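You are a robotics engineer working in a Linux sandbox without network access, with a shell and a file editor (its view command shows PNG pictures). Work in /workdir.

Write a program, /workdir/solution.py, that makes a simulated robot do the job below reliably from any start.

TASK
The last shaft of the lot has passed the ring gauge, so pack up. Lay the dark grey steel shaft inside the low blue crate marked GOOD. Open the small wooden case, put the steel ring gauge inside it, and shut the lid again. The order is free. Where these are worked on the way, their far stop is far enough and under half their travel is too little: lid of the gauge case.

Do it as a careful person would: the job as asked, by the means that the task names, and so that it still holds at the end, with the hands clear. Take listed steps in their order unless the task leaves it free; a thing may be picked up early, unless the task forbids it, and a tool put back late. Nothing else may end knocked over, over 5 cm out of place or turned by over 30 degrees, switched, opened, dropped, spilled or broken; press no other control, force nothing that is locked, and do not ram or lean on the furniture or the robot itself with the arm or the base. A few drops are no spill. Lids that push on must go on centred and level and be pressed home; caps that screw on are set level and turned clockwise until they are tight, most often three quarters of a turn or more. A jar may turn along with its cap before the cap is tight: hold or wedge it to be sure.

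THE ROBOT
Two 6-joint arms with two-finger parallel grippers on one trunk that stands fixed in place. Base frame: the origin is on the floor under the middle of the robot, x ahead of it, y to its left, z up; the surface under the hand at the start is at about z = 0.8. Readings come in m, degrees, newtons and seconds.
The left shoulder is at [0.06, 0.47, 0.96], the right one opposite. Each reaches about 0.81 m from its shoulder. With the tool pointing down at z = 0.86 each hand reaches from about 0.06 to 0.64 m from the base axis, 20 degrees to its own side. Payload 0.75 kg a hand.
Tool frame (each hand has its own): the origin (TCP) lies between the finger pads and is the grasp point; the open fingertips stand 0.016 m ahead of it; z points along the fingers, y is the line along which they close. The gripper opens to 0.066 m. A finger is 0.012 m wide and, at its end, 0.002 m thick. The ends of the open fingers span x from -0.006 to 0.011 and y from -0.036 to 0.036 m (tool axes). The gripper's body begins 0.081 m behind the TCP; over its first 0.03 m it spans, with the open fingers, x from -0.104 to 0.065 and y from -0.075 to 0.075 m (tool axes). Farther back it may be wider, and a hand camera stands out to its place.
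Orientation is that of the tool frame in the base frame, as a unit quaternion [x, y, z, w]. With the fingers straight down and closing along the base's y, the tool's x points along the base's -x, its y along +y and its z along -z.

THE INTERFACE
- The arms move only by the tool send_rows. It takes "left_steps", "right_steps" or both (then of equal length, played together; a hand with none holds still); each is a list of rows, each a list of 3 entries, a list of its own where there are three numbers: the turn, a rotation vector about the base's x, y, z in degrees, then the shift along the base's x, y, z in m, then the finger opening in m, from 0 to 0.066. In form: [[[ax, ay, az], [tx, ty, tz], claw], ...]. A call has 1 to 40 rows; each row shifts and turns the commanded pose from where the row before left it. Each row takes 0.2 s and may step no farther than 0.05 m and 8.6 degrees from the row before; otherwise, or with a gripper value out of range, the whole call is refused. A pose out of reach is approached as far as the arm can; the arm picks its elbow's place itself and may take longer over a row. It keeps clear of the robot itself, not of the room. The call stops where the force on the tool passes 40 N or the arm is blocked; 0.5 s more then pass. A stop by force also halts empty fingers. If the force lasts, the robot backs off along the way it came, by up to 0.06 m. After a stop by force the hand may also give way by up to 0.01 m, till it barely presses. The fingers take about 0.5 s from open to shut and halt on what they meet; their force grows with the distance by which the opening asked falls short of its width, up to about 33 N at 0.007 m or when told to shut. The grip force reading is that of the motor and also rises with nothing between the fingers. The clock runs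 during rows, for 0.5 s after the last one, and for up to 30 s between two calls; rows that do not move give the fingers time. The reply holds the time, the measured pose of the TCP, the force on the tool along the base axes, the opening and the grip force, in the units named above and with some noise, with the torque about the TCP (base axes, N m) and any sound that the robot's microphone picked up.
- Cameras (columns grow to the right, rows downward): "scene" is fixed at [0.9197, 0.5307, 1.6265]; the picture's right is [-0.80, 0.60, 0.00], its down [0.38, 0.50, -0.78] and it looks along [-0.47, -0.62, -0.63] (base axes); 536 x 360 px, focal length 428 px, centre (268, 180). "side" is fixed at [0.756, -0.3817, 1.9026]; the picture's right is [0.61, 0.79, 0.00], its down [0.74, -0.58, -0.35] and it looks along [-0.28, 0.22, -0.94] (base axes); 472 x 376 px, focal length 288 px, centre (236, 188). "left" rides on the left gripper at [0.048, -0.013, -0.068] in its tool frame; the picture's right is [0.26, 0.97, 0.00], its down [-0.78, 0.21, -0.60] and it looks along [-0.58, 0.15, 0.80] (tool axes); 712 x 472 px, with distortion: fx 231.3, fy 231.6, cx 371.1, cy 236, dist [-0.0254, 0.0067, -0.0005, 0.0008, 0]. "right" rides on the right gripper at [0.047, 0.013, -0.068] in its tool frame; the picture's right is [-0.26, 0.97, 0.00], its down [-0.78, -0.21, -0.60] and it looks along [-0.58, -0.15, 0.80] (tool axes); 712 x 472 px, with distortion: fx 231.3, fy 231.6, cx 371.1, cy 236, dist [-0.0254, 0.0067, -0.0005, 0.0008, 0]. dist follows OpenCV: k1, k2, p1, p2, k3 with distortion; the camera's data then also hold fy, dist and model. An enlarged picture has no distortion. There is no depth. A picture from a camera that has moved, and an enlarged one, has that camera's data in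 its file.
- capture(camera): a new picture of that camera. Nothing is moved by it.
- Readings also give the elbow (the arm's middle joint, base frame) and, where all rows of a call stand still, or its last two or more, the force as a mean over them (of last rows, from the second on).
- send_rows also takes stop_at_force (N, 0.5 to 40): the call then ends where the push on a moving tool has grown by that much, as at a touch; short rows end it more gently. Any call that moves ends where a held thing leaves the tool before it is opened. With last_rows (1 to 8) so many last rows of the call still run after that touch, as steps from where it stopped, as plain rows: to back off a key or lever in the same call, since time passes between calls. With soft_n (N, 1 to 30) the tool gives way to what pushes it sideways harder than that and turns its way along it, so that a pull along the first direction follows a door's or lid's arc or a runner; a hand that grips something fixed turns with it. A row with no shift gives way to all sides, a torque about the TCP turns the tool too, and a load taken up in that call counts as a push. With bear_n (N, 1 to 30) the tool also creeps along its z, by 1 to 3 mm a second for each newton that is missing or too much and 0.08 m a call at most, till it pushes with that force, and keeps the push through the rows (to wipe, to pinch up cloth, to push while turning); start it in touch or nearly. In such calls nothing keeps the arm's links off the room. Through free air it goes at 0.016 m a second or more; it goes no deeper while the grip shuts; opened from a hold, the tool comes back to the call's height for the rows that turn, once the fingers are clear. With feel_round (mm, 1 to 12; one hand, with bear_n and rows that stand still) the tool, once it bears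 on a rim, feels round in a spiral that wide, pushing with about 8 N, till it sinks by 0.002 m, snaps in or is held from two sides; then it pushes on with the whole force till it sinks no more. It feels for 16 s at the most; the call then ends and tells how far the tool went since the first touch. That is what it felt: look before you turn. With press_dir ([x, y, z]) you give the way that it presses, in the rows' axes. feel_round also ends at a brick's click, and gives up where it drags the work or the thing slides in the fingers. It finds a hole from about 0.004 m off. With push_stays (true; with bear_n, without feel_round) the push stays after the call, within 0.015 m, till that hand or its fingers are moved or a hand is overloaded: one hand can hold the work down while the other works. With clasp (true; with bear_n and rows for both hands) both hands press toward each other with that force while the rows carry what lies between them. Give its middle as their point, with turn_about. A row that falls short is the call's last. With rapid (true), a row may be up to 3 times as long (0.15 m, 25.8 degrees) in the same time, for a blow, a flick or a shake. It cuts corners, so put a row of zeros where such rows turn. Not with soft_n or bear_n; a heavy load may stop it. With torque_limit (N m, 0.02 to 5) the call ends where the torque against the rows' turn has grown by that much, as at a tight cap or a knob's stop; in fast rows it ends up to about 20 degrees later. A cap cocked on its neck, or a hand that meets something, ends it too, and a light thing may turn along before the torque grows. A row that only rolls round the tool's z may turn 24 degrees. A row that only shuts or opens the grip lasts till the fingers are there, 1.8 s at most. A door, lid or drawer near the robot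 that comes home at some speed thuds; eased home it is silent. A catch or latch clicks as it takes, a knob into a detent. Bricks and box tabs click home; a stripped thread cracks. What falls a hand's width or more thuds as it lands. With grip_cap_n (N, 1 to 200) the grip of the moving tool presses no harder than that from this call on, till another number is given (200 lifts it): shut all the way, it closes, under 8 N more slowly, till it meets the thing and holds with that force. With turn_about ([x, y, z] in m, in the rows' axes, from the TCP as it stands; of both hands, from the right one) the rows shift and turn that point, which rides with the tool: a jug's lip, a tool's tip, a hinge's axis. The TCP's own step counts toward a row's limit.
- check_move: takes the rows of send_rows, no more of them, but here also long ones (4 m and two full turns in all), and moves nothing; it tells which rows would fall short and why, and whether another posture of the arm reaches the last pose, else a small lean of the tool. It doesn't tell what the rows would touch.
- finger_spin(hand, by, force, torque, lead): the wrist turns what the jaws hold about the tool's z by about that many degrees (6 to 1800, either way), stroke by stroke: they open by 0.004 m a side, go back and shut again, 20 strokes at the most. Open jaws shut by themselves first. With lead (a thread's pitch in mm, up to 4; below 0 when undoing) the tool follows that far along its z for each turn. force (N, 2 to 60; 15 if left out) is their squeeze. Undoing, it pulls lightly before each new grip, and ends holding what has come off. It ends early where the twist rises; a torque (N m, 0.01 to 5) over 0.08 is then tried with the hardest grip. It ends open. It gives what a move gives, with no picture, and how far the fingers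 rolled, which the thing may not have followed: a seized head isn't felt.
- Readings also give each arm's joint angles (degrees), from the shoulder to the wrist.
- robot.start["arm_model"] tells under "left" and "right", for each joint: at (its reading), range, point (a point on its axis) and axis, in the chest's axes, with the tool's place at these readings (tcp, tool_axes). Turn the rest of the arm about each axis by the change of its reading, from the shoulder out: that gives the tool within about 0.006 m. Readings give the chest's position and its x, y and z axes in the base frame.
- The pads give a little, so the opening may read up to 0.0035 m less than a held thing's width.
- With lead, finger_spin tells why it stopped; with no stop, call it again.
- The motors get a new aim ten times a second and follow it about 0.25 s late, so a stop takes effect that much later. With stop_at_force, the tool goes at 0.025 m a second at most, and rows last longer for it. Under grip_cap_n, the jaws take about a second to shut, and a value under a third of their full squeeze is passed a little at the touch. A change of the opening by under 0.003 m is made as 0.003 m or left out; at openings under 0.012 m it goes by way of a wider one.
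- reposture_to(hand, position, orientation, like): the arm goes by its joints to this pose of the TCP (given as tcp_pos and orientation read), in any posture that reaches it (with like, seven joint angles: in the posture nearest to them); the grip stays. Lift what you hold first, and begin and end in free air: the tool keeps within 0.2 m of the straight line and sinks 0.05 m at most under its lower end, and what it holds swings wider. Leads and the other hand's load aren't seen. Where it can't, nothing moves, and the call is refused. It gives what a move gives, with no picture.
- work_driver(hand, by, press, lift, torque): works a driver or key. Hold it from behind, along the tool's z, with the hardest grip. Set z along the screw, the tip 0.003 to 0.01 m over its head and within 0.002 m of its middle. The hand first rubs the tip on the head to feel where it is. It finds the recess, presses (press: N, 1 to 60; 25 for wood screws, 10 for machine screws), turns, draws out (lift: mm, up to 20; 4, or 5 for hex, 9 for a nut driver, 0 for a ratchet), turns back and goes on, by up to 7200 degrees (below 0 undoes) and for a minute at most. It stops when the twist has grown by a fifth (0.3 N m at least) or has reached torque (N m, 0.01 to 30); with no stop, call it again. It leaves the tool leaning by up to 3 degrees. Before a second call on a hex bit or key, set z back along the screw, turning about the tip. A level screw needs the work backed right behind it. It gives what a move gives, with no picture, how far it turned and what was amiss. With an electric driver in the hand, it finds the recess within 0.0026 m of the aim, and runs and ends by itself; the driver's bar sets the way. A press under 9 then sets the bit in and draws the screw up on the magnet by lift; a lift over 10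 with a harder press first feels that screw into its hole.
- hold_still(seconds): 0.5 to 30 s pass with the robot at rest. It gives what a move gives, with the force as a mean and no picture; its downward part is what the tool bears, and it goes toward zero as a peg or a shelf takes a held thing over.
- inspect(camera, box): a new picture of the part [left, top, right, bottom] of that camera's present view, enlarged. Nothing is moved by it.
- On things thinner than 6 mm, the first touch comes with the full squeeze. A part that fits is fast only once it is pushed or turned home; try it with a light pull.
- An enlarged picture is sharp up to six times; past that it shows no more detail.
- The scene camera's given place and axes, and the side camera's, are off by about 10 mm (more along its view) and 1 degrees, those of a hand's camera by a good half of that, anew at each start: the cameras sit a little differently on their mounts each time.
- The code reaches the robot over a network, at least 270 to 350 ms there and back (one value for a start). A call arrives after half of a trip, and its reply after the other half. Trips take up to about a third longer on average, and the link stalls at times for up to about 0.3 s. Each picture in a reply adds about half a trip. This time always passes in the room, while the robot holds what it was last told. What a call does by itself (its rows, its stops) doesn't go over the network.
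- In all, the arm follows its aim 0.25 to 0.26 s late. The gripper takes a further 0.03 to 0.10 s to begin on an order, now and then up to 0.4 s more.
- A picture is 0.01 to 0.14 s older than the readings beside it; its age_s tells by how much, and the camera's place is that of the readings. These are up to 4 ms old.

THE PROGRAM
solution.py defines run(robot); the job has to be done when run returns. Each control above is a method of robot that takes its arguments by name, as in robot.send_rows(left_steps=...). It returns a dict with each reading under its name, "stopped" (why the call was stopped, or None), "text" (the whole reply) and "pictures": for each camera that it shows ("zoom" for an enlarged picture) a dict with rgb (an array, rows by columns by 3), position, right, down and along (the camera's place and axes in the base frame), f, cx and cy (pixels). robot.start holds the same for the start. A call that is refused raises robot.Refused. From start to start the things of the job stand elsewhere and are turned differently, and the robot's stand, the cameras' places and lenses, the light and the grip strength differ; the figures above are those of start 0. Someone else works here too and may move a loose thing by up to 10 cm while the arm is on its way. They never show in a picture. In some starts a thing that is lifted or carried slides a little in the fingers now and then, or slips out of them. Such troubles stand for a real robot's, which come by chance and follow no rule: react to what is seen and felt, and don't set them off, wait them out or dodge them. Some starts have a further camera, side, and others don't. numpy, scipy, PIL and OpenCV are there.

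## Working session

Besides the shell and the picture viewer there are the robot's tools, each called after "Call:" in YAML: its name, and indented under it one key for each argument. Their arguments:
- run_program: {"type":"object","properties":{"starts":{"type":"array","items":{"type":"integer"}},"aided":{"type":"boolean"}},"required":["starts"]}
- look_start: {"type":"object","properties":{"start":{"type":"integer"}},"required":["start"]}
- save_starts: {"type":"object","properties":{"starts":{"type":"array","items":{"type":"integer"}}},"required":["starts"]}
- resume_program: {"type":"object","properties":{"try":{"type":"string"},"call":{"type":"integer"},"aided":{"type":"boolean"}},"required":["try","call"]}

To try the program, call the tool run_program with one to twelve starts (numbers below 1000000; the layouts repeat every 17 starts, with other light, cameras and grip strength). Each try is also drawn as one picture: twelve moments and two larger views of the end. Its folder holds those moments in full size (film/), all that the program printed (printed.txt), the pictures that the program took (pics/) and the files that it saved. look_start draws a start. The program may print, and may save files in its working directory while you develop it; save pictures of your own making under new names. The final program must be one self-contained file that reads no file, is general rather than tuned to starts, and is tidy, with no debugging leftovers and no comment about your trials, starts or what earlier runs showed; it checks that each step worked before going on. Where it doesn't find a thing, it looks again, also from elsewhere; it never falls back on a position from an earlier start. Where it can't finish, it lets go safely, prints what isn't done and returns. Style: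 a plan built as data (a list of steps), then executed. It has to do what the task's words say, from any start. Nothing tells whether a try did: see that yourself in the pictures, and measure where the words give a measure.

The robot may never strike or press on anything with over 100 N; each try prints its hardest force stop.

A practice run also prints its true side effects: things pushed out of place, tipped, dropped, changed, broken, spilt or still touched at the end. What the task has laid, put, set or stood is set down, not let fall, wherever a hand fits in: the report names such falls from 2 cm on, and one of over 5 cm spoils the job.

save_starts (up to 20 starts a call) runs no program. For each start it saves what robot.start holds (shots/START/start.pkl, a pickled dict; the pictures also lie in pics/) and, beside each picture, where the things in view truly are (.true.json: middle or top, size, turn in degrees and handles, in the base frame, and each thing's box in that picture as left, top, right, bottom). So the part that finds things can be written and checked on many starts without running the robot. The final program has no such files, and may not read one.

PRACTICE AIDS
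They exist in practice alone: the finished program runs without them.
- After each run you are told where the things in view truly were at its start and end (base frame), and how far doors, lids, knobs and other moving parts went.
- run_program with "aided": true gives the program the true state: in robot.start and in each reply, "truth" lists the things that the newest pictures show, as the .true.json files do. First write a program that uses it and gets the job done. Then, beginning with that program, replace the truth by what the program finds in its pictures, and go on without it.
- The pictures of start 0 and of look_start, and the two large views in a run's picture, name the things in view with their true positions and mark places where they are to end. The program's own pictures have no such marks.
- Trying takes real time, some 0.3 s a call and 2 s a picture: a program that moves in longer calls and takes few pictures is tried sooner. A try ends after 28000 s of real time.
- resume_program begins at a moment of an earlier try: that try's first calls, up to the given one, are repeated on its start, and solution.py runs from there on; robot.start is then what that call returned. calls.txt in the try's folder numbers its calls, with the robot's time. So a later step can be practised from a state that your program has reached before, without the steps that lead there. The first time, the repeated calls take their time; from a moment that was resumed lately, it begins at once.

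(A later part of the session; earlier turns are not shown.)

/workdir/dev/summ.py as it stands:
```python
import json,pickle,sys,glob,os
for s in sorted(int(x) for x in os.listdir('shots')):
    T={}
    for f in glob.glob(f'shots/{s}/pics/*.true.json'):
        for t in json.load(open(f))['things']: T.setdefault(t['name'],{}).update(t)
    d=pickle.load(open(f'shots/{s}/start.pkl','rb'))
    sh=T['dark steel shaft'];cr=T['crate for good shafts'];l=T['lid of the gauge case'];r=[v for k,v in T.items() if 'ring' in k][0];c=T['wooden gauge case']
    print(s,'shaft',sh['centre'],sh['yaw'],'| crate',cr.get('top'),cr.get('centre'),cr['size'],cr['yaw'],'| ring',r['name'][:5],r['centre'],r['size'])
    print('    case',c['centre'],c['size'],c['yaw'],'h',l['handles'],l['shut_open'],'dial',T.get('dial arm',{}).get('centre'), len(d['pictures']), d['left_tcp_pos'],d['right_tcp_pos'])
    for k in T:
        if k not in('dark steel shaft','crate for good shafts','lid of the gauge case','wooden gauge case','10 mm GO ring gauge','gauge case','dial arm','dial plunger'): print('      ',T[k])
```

View /workdir/dev/a.png

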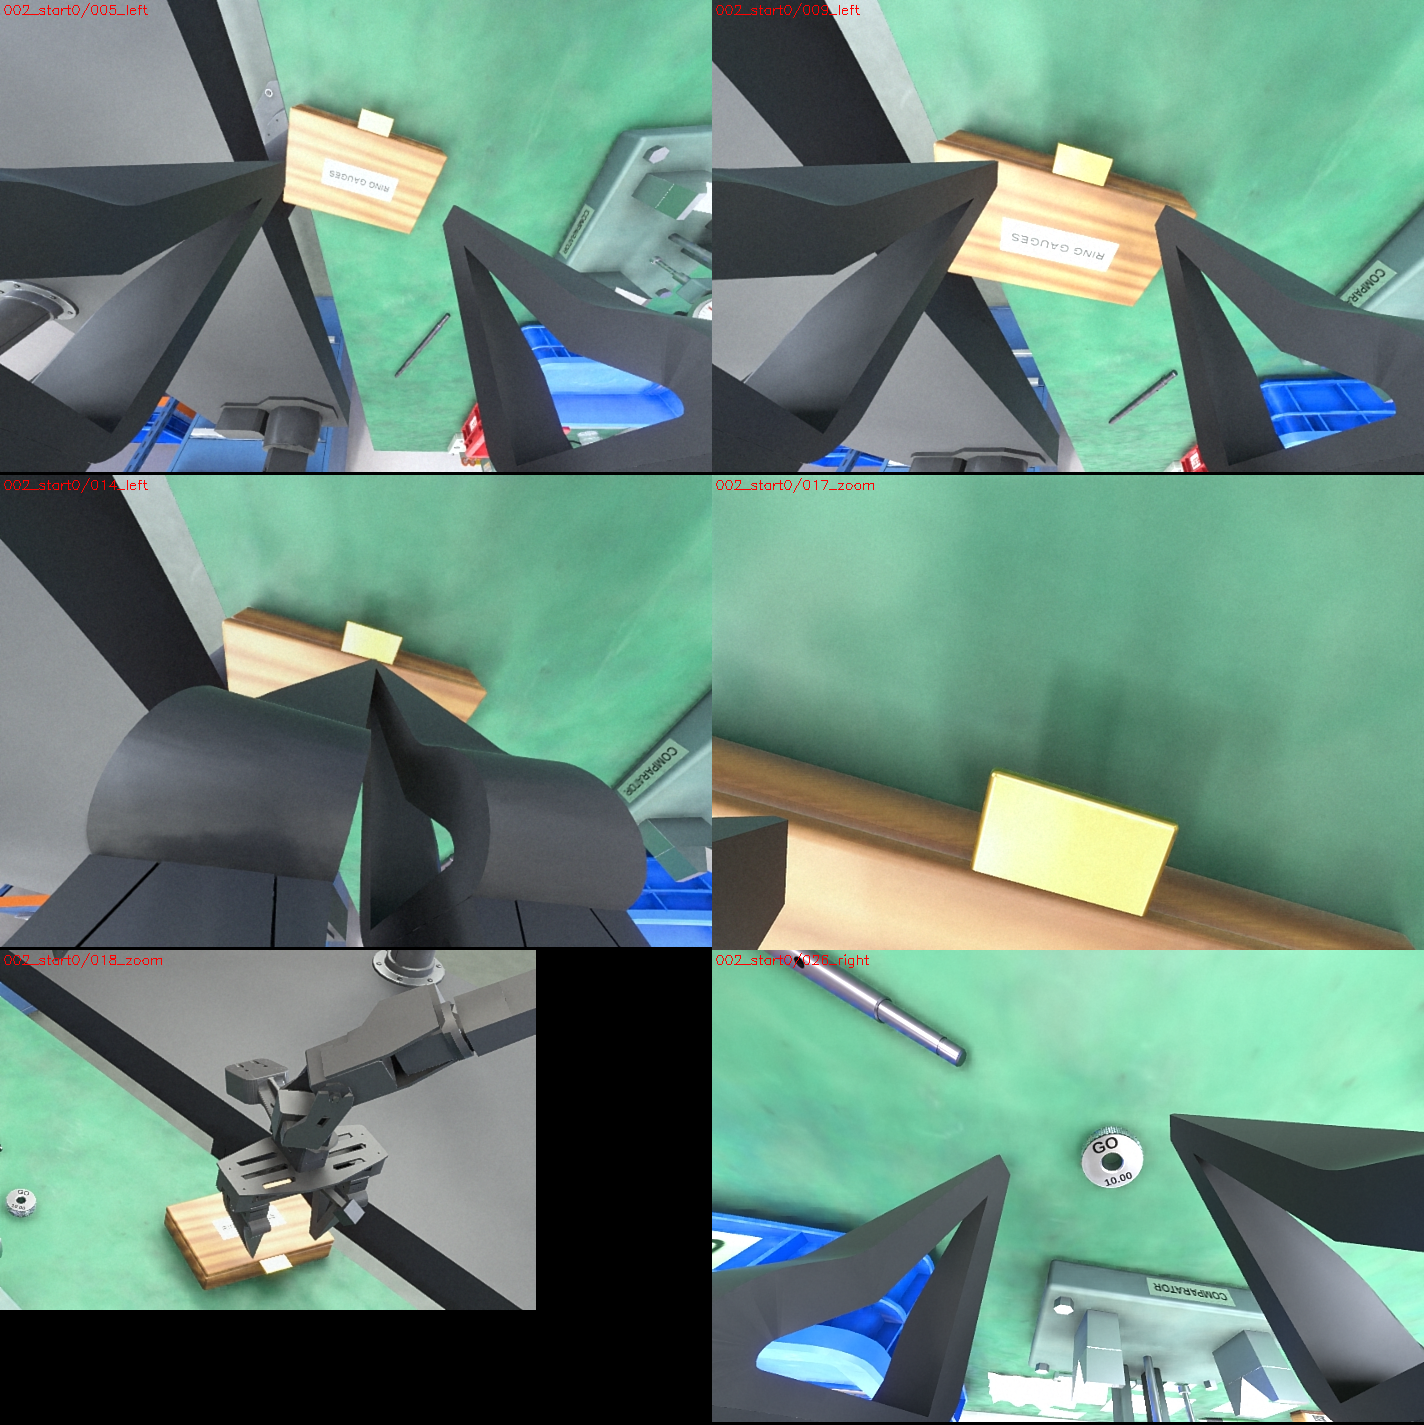

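Call:
save_starts:
  starts: [17,18,19,20,21,22,23,24,25,26,27,28,29,30,31,32,33]

```text
shots/17: start.pkl, pics/000_scene.true.json, pics/000_right.true.json, pics/000_left.true.json, pics/000_side.true.json
shots/18: start.pkl, pics/000_scene.true.json, pics/000_right.true.json, pics/000_left.true.json, pics/000_side.true.json
shots/19: start.pkl, pics/000_scene.true.json, pics/000_right.true.json, pics/000_left.true.json, pics/000_side.true.json
shots/20: start.pkl, pics/000_scene.true.json, pics/000_right.true.json, pics/000_left.true.json, pics/000_side.true.json
shots/21: start.pkl, pics/000_scene.true.json, pics/000_right.true.json, pics/000_left.true.json, pics/000_side.true.json
shots/22: start.pkl, pics/000_scene.true.json, pics/000_right.true.json, pics/000_left.true.json, pics/000_side.true.json
shots/23: start.pkl, pics/000_scene.true.json, pics/000_right.true.json, pics/000_left.true.json, pics/000_side.true.json
shots/24: start.pkl, pics/000_scene.true.json, pics/000_right.true.json, pics/000_left.true.json, pics/000_side.true.json
shots/25: start.pkl, pics/000_scene.true.json, pics/000_right.true.json, pics/000_left.true.json, pics/000_side.true.json
shots/26: start.pkl, pics/000_scene.true.json, pics/000_right.true.json, pics/000_left.true.json, pics/000_side.true.json
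shots/27: start.pkl, pics/000_scene.true.json, pics/000_right.true.json, pics/000_left.true.json, pics/000_side.true.json
shots/28: start.pkl, pics/000_scene.true.json, pics/000_right.true.json, pics/000_left.true.json, pics/000_side.true.json
shots/29: start.pkl, pics/000_scene.true.json, pics/000_right.true.json, pics/000_left.true.json, pics/000_side.true.json
shots/30: start.pkl, pics/000_scene.true.json, pics/000_right.true.json, pics/000_left.true.json, pics/000_side.true.json
shots/31: start.pkl, pics/000_scene.true.json, pics/000_right.true.json, pics/000_left.true.json, pics/000_side.true.json
shots/32: start.pkl, pics/000_scene.true.json, pics/000_right.true.json, pics/000_left.true.json, pics/000_side.true.json
shots/33: start.pkl, pics/000_scene.true.json, pics/000_right.true.json, pics/000_left.true.json, pics/000_side.true.json
```

```bash
cd /workdir; python3 - <<'E'
import pickle,numpy as np,json,glob
from scipy.spatial.transform import Rotation as Ro
np.set_printoptions(precision=3,suppress=True,linewidth=200)
for s in range(34):
    d=pickle.load(open(f'shots/{s}/start.pkl','rb'))
    o=[]
    for h in('left','right'):
        p=d['pictures'][h];R=Ro.from_quat(d[h+'_orientation']).as_matrix()
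        o.append((R.T@(p['position']-d[h+'_tcp_pos']),R.T@p['along']))
    sc=d['pictures']['scene']
    print(s,*o[0],*o[1],p['rgb'].shape[:2],p['f'],p['cx'],p['cy'],p.get('model'),'| scene',sc['position'],sc['f'],sc['rgb'].shape[:2],'side' in d['pictures'])
L=pickle.load(open('runs/002_start0/log.pkl','rb'))
for r in L:
    if 'right_tcp_pos' in r and r['time_s']>25: print(r['right_tcp_pos'],r['right_joint angles'],[l for l in r['text'].split('\n') if 'short' in l or 'reach' in l])
print([k for k in L[-2]])
E
python3 dev/summ.py | grep -v "{'name" | sed -n 35,44p | cut -c1-170
```

```text
0 [ 0.048 -0.013 -0.069] [-0.578  0.153  0.801] [ 0.048  0.013 -0.067] [-0.576 -0.154  0.803] (472, 712) 231.3 371.1 236.0 radial | scene [0.92  0.531 1.627] 427.5 (360, 536) True
1 [ 0.048 -0.013 -0.069] [-0.577  0.151  0.803] [ 0.049  0.012 -0.067] [-0.578 -0.154  0.802] (472, 712) 231.3 371.1 236.0 radial | scene [0.314 0.721 1.568] 397.7 (360, 536) True
2 [ 0.047 -0.013 -0.07 ] [-0.575  0.154  0.804] [ 0.047  0.012 -0.067] [-0.576 -0.152  0.803] (472, 712) 231.3 371.1 236.0 radial | scene [ 0.928 -0.731  1.696] 408.0 (360, 536) True
3 [ 0.048 -0.013 -0.069] [-0.576  0.153  0.803] [ 0.047  0.012 -0.067] [-0.576 -0.154  0.803] (472, 712) 231.3 371.1 236.0 radial | scene [0.762 0.692 1.599] 436.2 (360, 536) True
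4 [ 0.048 -0.013 -0.069] [-0.575  0.154  0.803] [ 0.048  0.013 -0.067] [-0.578 -0.153  0.802] (472, 712) 231.3 371.1 236.0 radial | scene [-0.066  0.472  1.577] 398.6 (360, 536) True
5 [ 0.048 -0.013 -0.069] [-0.578  0.153  0.802] [ 0.048  0.013 -0.067] [-0.578 -0.153  0.801] (472, 712) 231.3 371.1 236.0 radial | scene [ 0.729 -0.699  1.763] 424.7 (360, 536) True
6 [ 0.047 -0.013 -0.069] [-0.576  0.152  0.803] [ 0.048  0.013 -0.067] [-0.576 -0.155  0.802] (472, 712) 231.3 371.1 236.0 radial | scene [0.744 0.437 1.821] 453.6 (360, 536) True
7 [ 0.048 -0.013 -0.069] [-0.578  0.154  0.802] [ 0.049  0.012 -0.067] [-0.576 -0.151  0.803] (472, 712) 231.3 371.1 236.0 radial | scene [ 1.309 -0.308  1.503] 474.5 (360, 536) True
8 [ 0.048 -0.013 -0.069] [-0.575  0.152  0.804] [ 0.048  0.014 -0.067] [-0.575 -0.154  0.803] (472, 712) 231.3 371.1 236.0 radial | scene [ 0.969 -0.715  1.683] 399.1 (360, 536) True
9 [ 0.047 -0.013 -0.069] [-0.576  0.152  0.803] [ 0.047  0.013 -0.068] [-0.576 -0.155  0.803] (472, 712) 231.3 371.1 236.0 radial | scene [ 1.045 -0.358  1.767] 401.8 (360, 536) True
10 [ 0.048 -0.013 -0.069] [-0.576  0.154  0.803] [ 0.048  0.012 -0.067] [-0.577 -0.152  0.803] (472, 712) 231.3 371.1 236.0 radial | scene [ 1.181 -0.158  1.749] 465.0 (360, 536) True
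11 [ 0.047 -0.012 -0.069] [-0.575  0.152  0.804] [ 0.047  0.013 -0.067] [-0.577 -0.154  0.802] (472, 712) 231.3 371.1 236.0 radial | scene [1.144 0.318 1.647] 494.5 (360, 536) True
12 [ 0.047 -0.013 -0.069] [-0.578  0.155  0.801] [ 0.044  0.012 -0.064] [-0.578 -0.152  0.802] (472, 712) 231.3 371.1 236.0 radial | scene [ 1.078 -0.499  1.7  ] 412.0 (360, 536) True
13 [ 0.047 -0.013 -0.07 ] [-0.578  0.154  0.802] [ 0.046  0.013 -0.067] [-0.577 -0.153  0.802] (472, 712) 231.3 371.1 236.0 radial | scene [ 1.26  -0.331  1.61 ] 425.6 (360, 536) True
14 [ 0.048 -0.013 -0.069] [-0.575  0.154  0.804] [ 0.048  0.012 -0.067] [-0.577 -0.153  0.802] (472, 712) 231.3 371.1 236.0 radial | scene [ 1.059 -0.371  1.758] 307.0 (360, 536) True
15 [ 0.048 -0.013 -0.069] [-0.578  0.151  0.802] [ 0.048  0.012 -0.067] [-0.576 -0.155  0.802] (472, 712) 231.3 371.1 236.0 radial | scene [1.126 0.049 1.761] 494.5 (360, 536) True
16 [ 0.048 -0.013 -0.069] [-0.578  0.155  0.801] [ 0.049  0.012 -0.067] [-0.577 -0.153  0.802] (472, 712) 231.3 371.1 236.0 radial | scene [ 1.264 -0.351  1.602] 475.6 (360, 536) True
17 [ 0.047 -0.013 -0.069] [-0.578  0.153  0.801] [ 0.047  0.013 -0.067] [-0.579 -0.153  0.801] (472, 712) 231.3 371.1 236.0 radial | scene [ 1.346 -0.043  2.015] 494.5 (360, 536) True
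18 [ 0.048 -0.013 -0.069] [-0.576  0.152  0.803] [ 0.047  0.012 -0.068] [-0.578 -0.153  0.802] (472, 712) 231.3 371.1 236.0 radial | scene [ 1.385 -0.409  2.03 ] 410.9 (360, 536) True
19 [ 0.047 -0.013 -0.069] [-0.576  0.154  0.803] [ 0.048  0.013 -0.067] [-0.577 -0.153  0.802] (472, 712) 231.3 371.1 236.0 radial | scene [1.02  0.474 1.542] 494.5 (360, 536) True
20 [ 0.047 -0.013 -0.07 ] [-0.577  0.154  0.802] [ 0.048  0.012 -0.067] [-0.577 -0.153  0.802] (472, 712) 231.3 371.1 236.0 radial | scene [1.148 0.382 1.656] 494.5 (360, 536) True
21 [ 0.048 -0.013 -0.07 ] [-0.577  0.155  0.802] [ 0.048  0.012 -0.067] [-0.577 -0.154  0.802] (472, 712) 231.3 371.1 236.0 radial | scene [1.147 0.082 1.688] 494.5 (360, 536) True
22 [ 0.048 -0.013 -0.069] [-0.577  0.154  0.802] [ 0.047  0.014 -0.067] [-0.578 -0.152  0.802] (472, 712) 231.3 371.1 236.0 radial | scene [0.771 0.528 1.63 ] 462.8 (360, 536) True
23 [ 0.048 -0.013 -0.069] [-0.577  0.151  0.803] [ 0.048  0.013 -0.067] [-0.576 -0.155  0.803] (472, 712) 231.3 371.1 236.0 radial | scene [ 1.321 -0.331  1.551] 474.1 (360, 536) True
24 [ 0.047 -0.013 -0.069] [-0.576  0.153  0.803] [ 0.048  0.012 -0.067] [-0.575 -0.152  0.804] (472, 712) 231.3 371.1 236.0 radial | scene [ 1.189 -0.056  1.671] 478.6 (360, 536) True
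25 [ 0.048 -0.013 -0.069] [-0.576  0.153  0.803] [ 0.048  0.012 -0.067] [-0.576 -0.154  0.802] (472, 712) 231.3 371.1 236.0 radial | scene [ 0.897 -0.587  1.809] 373.0 (360, 536) True
26 [ 0.047 -0.012 -0.069] [-0.576  0.154  0.803] [ 0.047  0.013 -0.067] [-0.576 -0.153  0.803] (472, 712) 231.3 371.1 236.0 radial | scene [ 0.982 -0.81   1.52 ] 471.2 (360, 536) True
27 [ 0.048 -0.013 -0.069] [-0.578  0.153  0.802] [ 0.047  0.013 -0.068] [-0.576 -0.153  0.803] (472, 712) 231.3 371.1 236.0 radial | scene [0.935 0.847 1.914] 494.5 (360, 536) True
28 [ 0.047 -0.013 -0.069] [-0.577  0.155  0.802] [ 0.047  0.013 -0.067] [-0.578 -0.154  0.801] (472, 712) 231.3 371.1 236.0 radial | scene [1.243 0.241 1.592] 494.5 (360, 536) True
29 [ 0.048 -0.013 -0.069] [-0.576  0.155  0.803] [ 0.048  0.012 -0.067] [-0.577 -0.153  0.802] (472, 712) 231.3 371.1 236.0 radial | scene [ 1.389 -1.026  2.175] 494.5 (360, 536) True
30 [ 0.047 -0.013 -0.069] [-0.577  0.153  0.803] [ 0.047  0.012 -0.067] [-0.576 -0.153  0.803] (472, 712) 231.3 371.1 236.0 radial | scene [0.739 0.665 1.681] 438.0 (360, 536) True
31 [ 0.047 -0.013 -0.069] [-0.577  0.153  0.802] [ 0.048  0.012 -0.068] [-0.578 -0.154  0.801] (472, 712) 231.3 371.1 236.0 radial | scene [0.585 0.687 1.574] 494.5 (360, 536) True
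32 [ 0.047 -0.013 -0.07 ] [-0.577  0.153  0.803] [ 0.049  0.012 -0.067] [-0.577 -0.154  0.802] (472, 712) 231.3 371.1 236.0 radial | scene [0.807 0.562 1.671] 471.5 (360, 536) True
33 [ 0.047 -0.013 -0.069] [-0.577  0.153  0.802] [ 0.047  0.012 -0.067] [-0.578 -0.153  0.802] (472, 712) 231.3 371.1 236.0 radial | scene [ 1.114 -0.401  1.736] 442.0 (360, 536) True
[0.4252, -0.0331, 0.9603] [49.9, 56.2, 0.0, 17.8, 0.5, 106.4, 22.8] ['right hand out of reach, approached as far as the arm can: row 6 (row 6: the arm is stretched; short by 0.016 m and 2.0 degrees)']
[0.4235, -0.0354, 0.8724] [49.9, 52.7, 0.0, 41.5, 0.5, 87.9, 22.5] []
[0.4245, -0.0341, 0.8457] [49.9, 52.8, 0.0, 46.5, 0.5, 81.5, 22.4] []
[0.3533, -0.2207, 0.9569] [39.8, 8.8, 0.0, 98.9, 1.1, 74.0, -27.9] []
[0.352, -0.2221, 0.9013] [39.7, 11.6, 0.0, 106.4, 1.2, 62.2, -28.3] []
[0.351, -0.2235, 0.8621] [39.7, 15.2, 0.0, 109.8, 1.3, 55.2, -28.5] []
['stopped', 'text', 'time_s', 'left_tcp_pos', 'left_orientation', 'left_contact_force', 'left_mean force', 'left_wrist_torque', 'left_opening', 'left_grasp_force', 'left_joint angles', 'left_elbow', 'right_tcp_pos', 'right_orientation', 'right_contact_force', 'right_mean force', 'right_wrist_torque', 'right_opening', 'right_grasp_force', 'right_joint angles', 'right_elbow', "right joints allow a turn about the tool's z of", 'chest position', 'chest axes', 'truth', 'pictures']
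17 shaft [0.363, -0.212, 0.805] 70.0 | crate [0.73, -0.27, 0.814] None [0.26, 0.37] -90.0 | ring 10 mm [0.437, -0.021, 0.805] [0.032, 0.032, 0.01]
    case [0.286, 0.154, 0.81] [0.14, 0.09, 0.02] 160.0 h [[0.305, 0.205, 0.823]] [0.0, 105.0] dial [0.588, 0.066, 0.925] 4 [0.2996, 0.1903, 1.0913] [0.3361, -0.1124, 1.04
18 shaft [0.4, -0.077, 0.805] -57.0 | crate [0.783, -0.318, 0.814] None [0.26, 0.37] 88.0 | ring 10 mm [0.415, 0.085, 0.805] [0.032, 0.032, 0.01]
    case [0.442, 0.23, 0.81] [0.14, 0.09, 0.02] 96.0 h [[0.496, 0.235, 0.823]] [0.0, 105.0] dial [0.588, 0.016, 0.925] 4 [0.3402, 0.2437, 1.083] [0.3359, -0.1121, 1.0494]
19 shaft [0.39, -0.239, 0.805] 15.0 | crate [0.78, -0.32, 0.814] None [0.26, 0.37] -90.0 | ring 10 mm [0.493, -0.163, 0.805] [0.032, 0.032, 0.01]
    case [0.328, 0.037, 0.81] [0.14, 0.09, 0.02] 83.0 h [[0.382, 0.03, 0.823]] [0.0, 105.0] dial [0.638, 0.016, 0.925] 4 [0.351, 0.0473, 1.0226] [0.3591, -0.214, 1.0486]
20 shaft [0.433, -0.277, 0.805] -141.0 | crate [0.78, -0.37, 0.814] None [0.26, 0.37] -90.0 | ring 10 mm [0.532, -0.02, 0.805] [0.032, 0.032, 0.01]
    case [0.36, 0.191, 0.81] [0.14, 0.09, 0.02] -72.0 h [[0.309, 0.174, 0.823]] [0.0, 105.0] dial [0.638, -0.034, 0.925] 4 [0.3121, 0.1682, 1.0615] [0.2623, -0.1244, 1.07
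21 shaft [0.308, -0.141, 0.805] -94.0 | crate [0.73, -0.27, 0.814] None [0.26, 0.37] -90.0 | ring 10 mm [0.476, -0.024, 0.805] [0.032, 0.032, 0.01]
    case [0.319, 0.117, 0.81] [0.14, 0.09, 0.02] -31.0 h [[0.291, 0.071, 0.823]] [0.0, 105.0] dial [0.588, 0.066, 0.925] 4 [0.3239, 0.1427, 1.0248] [0.2628, -0.1221, 1.07
```

```bash
cd /workdir; python3 - <<'E'
import cv2,numpy as np
ims=[]
for h in('left','right'):
  for s in range(12):
    im=cv2.imread(f'shots/{s}/pics/000_{h}.png')[130:270,240:510].copy(); cv2.putText(im,f'{h} {s}',(100,135),0,0.5,(0,0,255),1); ims.append(im)
cv2.imwrite('dev/a.png',np.vstack([np.hstack(ims[i:i+6]) for i in range(0,24,6)]))
E
```

```text
(no output)
```

View /workdir/dev/a.png

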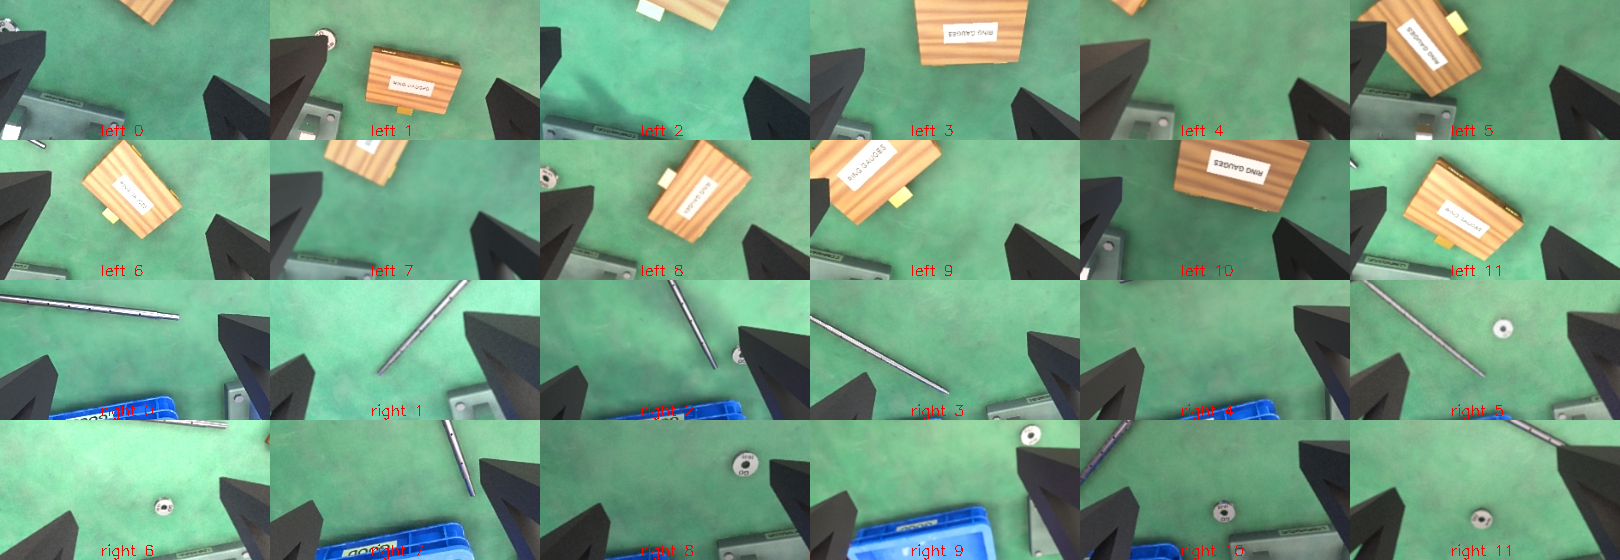

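```bash
cd /workdir; cat > dev/exp_base.py <<'E'
import numpy as np, pickle, os, time
from scipy.spatial.transform import Rotation as Ro
SH={'left':np.array([0.06,0.47,0.96]),'right':np.array([0.06,-0.47,0.96])}
def ori(yaw,tilt=(0,0)):
    return Ro.from_rotvec([tilt[0],tilt[1],0],degrees=True)*Ro.from_euler('z',yaw,degrees=True)*Ro.from_quat([0,1,0,0])
def az(h,p): return np.degrees(np.arctan2(p[1]-SH[h][1],p[0]-SH[h][0]))
def wrap(a): return (a+180)%360-180
def split(R,h,p):
    z=R.apply([0,0,1]); ax=np.cross([0,0,-1],z); s=np.linalg.norm(ax); t=ax/max(s,1e-9)*np.degrees(np.arctan2(s,-z[2]))
    x=Ro.from_rotvec(-t,degrees=True).apply(R.apply([-1,0,0])); y=np.degrees(np.arctan2(x[1],x[0]))
    return az(h,p)+wrap(y-az(h,p)),t[:2]
class X:
    def __init__(s,robot):
        s.r=robot; s.last=robot.start; s.log=[]; s.g={'left':0.066,'right':0.066}
        s.T={t['name']:t for t in robot.start['truth']}
    def pose(s,h): return np.array(s.last[h+'_tcp_pos']),Ro.from_quat(s.last[h+'_orientation'])
    def send(s,h,rows,**kw):
        for i in range(0,len(rows),40):
            s.last=s.r.send_rows(**{h+'_steps':rows[i:i+40]},**kw)
            for t in s.last.get('truth',[]): s.T.setdefault(t['name'],{}).update(t)
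        for l in s.last['text'].split('\n'):
            if 'short' in l or 'sound' in l or 'stop' in l: print('   !',l)
        return s.last
    def go(s,h,p,yaw,tilt=(0,0),g=None,step=0.03,fix=0,**kw):
        p=np.array(p,float)
        if g is not None: s.g[h]=g
        for k in range(1+fix):
            p0,R0=s.pose(h); y0,t0=split(R0,h,p0); y1=az(h,p)+wrap(yaw-az(h,p)); t1=np.array(tilt,float)
            n=int(max(1,np.ceil(np.linalg.norm(p-p0)/step),np.ceil((abs(y1-y0)+np.linalg.norm(t1-t0))/8)))
            rows=[];Rp=R0
            for i in range(1,n+1):
                R=ori(y0+(y1-y0)*i/n,t0+(t1-t0)*i/n); rows.append([list((R*Rp.inv()).as_rotvec(degrees=True)),list((p-p0)/n),s.g[h]]); Rp=R
            r=s.send(h,rows+[[[0,0,0],[0,0,0],s.g[h]]],**kw)
            p1,R1=s.pose(h)
            print(h,'to',np.round(p,3),round(yaw),'err',np.round((p1-p)*1000,1),np.round((R1*Rp.inv()).as_rotvec(degrees=True),1),'F',r[h+'_contact_force'],r[h+'_opening'],r['stopped'])
        return r
    def rel(s,h,d,rv=(0,0,0),n=1,still=1,**kw):
        p0,_=s.pose(h)
        r=s.send(h,[[list(np.array(rv)/n),list(np.array(d)/n),s.g[h]]]*n+[[[0,0,0],[0,0,0],s.g[h]]]*still,**kw)
        p1,_=s.pose(h); print(h,'rel',np.round(np.array(d)*1000,1),'moved',np.round((p1-p0)*1000,1),'at',p1,'F',r[h+'_contact_force'],r[h+'_opening'],r[h+'_grasp_force'],r['stopped']); return r
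    def grip(s,h,g,n=4,**kw):
        s.g[h]=g; return s.rel(h,[0,0,0],still=n-1,**kw)
    def pic(s,cam,tag='',box=None):
        r=s.r.capture(camera=cam) if box is None else s.r.inspect(camera=cam,box=box)
        for t in r.get('truth',[]): s.T.setdefault(t['name'],{}).update(t)
        s.log.append(dict(tag=tag,cam=cam,box=box,pic=list(r['pictures'].values())[0],read={k:v for k,v in s.last.items() if k not in('pictures','text','truth','arm_model')},truth={k:dict(v) for k,v in s.T.items()}))
        return s.log[-1]
    def save(s): pickle.dump(s.log,open('log.pkl','wb'))
E
cat dev/exp_base.py - > solution.py <<'E'
def run(robot):
    x=X(robot); rng=np.random.default_rng(1)
    x.go('left',[0.36,0.40,0.97],0); x.go('right',[0.30,-0.42,0.97],0)
    for h in('left','right'):
        x.pic(h,'finger')
        x.pic(h,'fingerzoom',[231,120,511,306])
        for g in (0.04,0.02):
            x.grip(h,g); x.pic(h,'finger')
            if g==0.02: x.pic(h,'fingerzoom',[231,120,511,306])
        x.grip(h,0.066)
    c=np.array(x.T['wooden gauge case']['centre']); a=az('left',c)
    for z,dy,t in [(0.16,0,0),(0.12,0,0),(0.08,0,0),(0.12,50,0),(0.12,100,0),(0.12,150,0),(0.12,-50,0),(0.12,-100,0),(0.12,-150,0),(0.12,0,25),(0.14,0,0)]:
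        yaw=a+dy; f=np.array([np.cos(np.radians(yaw)),np.sin(np.radians(yaw)),0])
        tv=t*np.array([np.sin(np.radians(a)),-np.cos(np.radians(a))])
        x.go('left',c+[0,0,z]+(f*0.025 if t==0 else -f*0.03),yaw,tv,fix=1 if z==0.08 else 0); x.pic('left','case')
    x.save()
E
```

```text
(no output)
```

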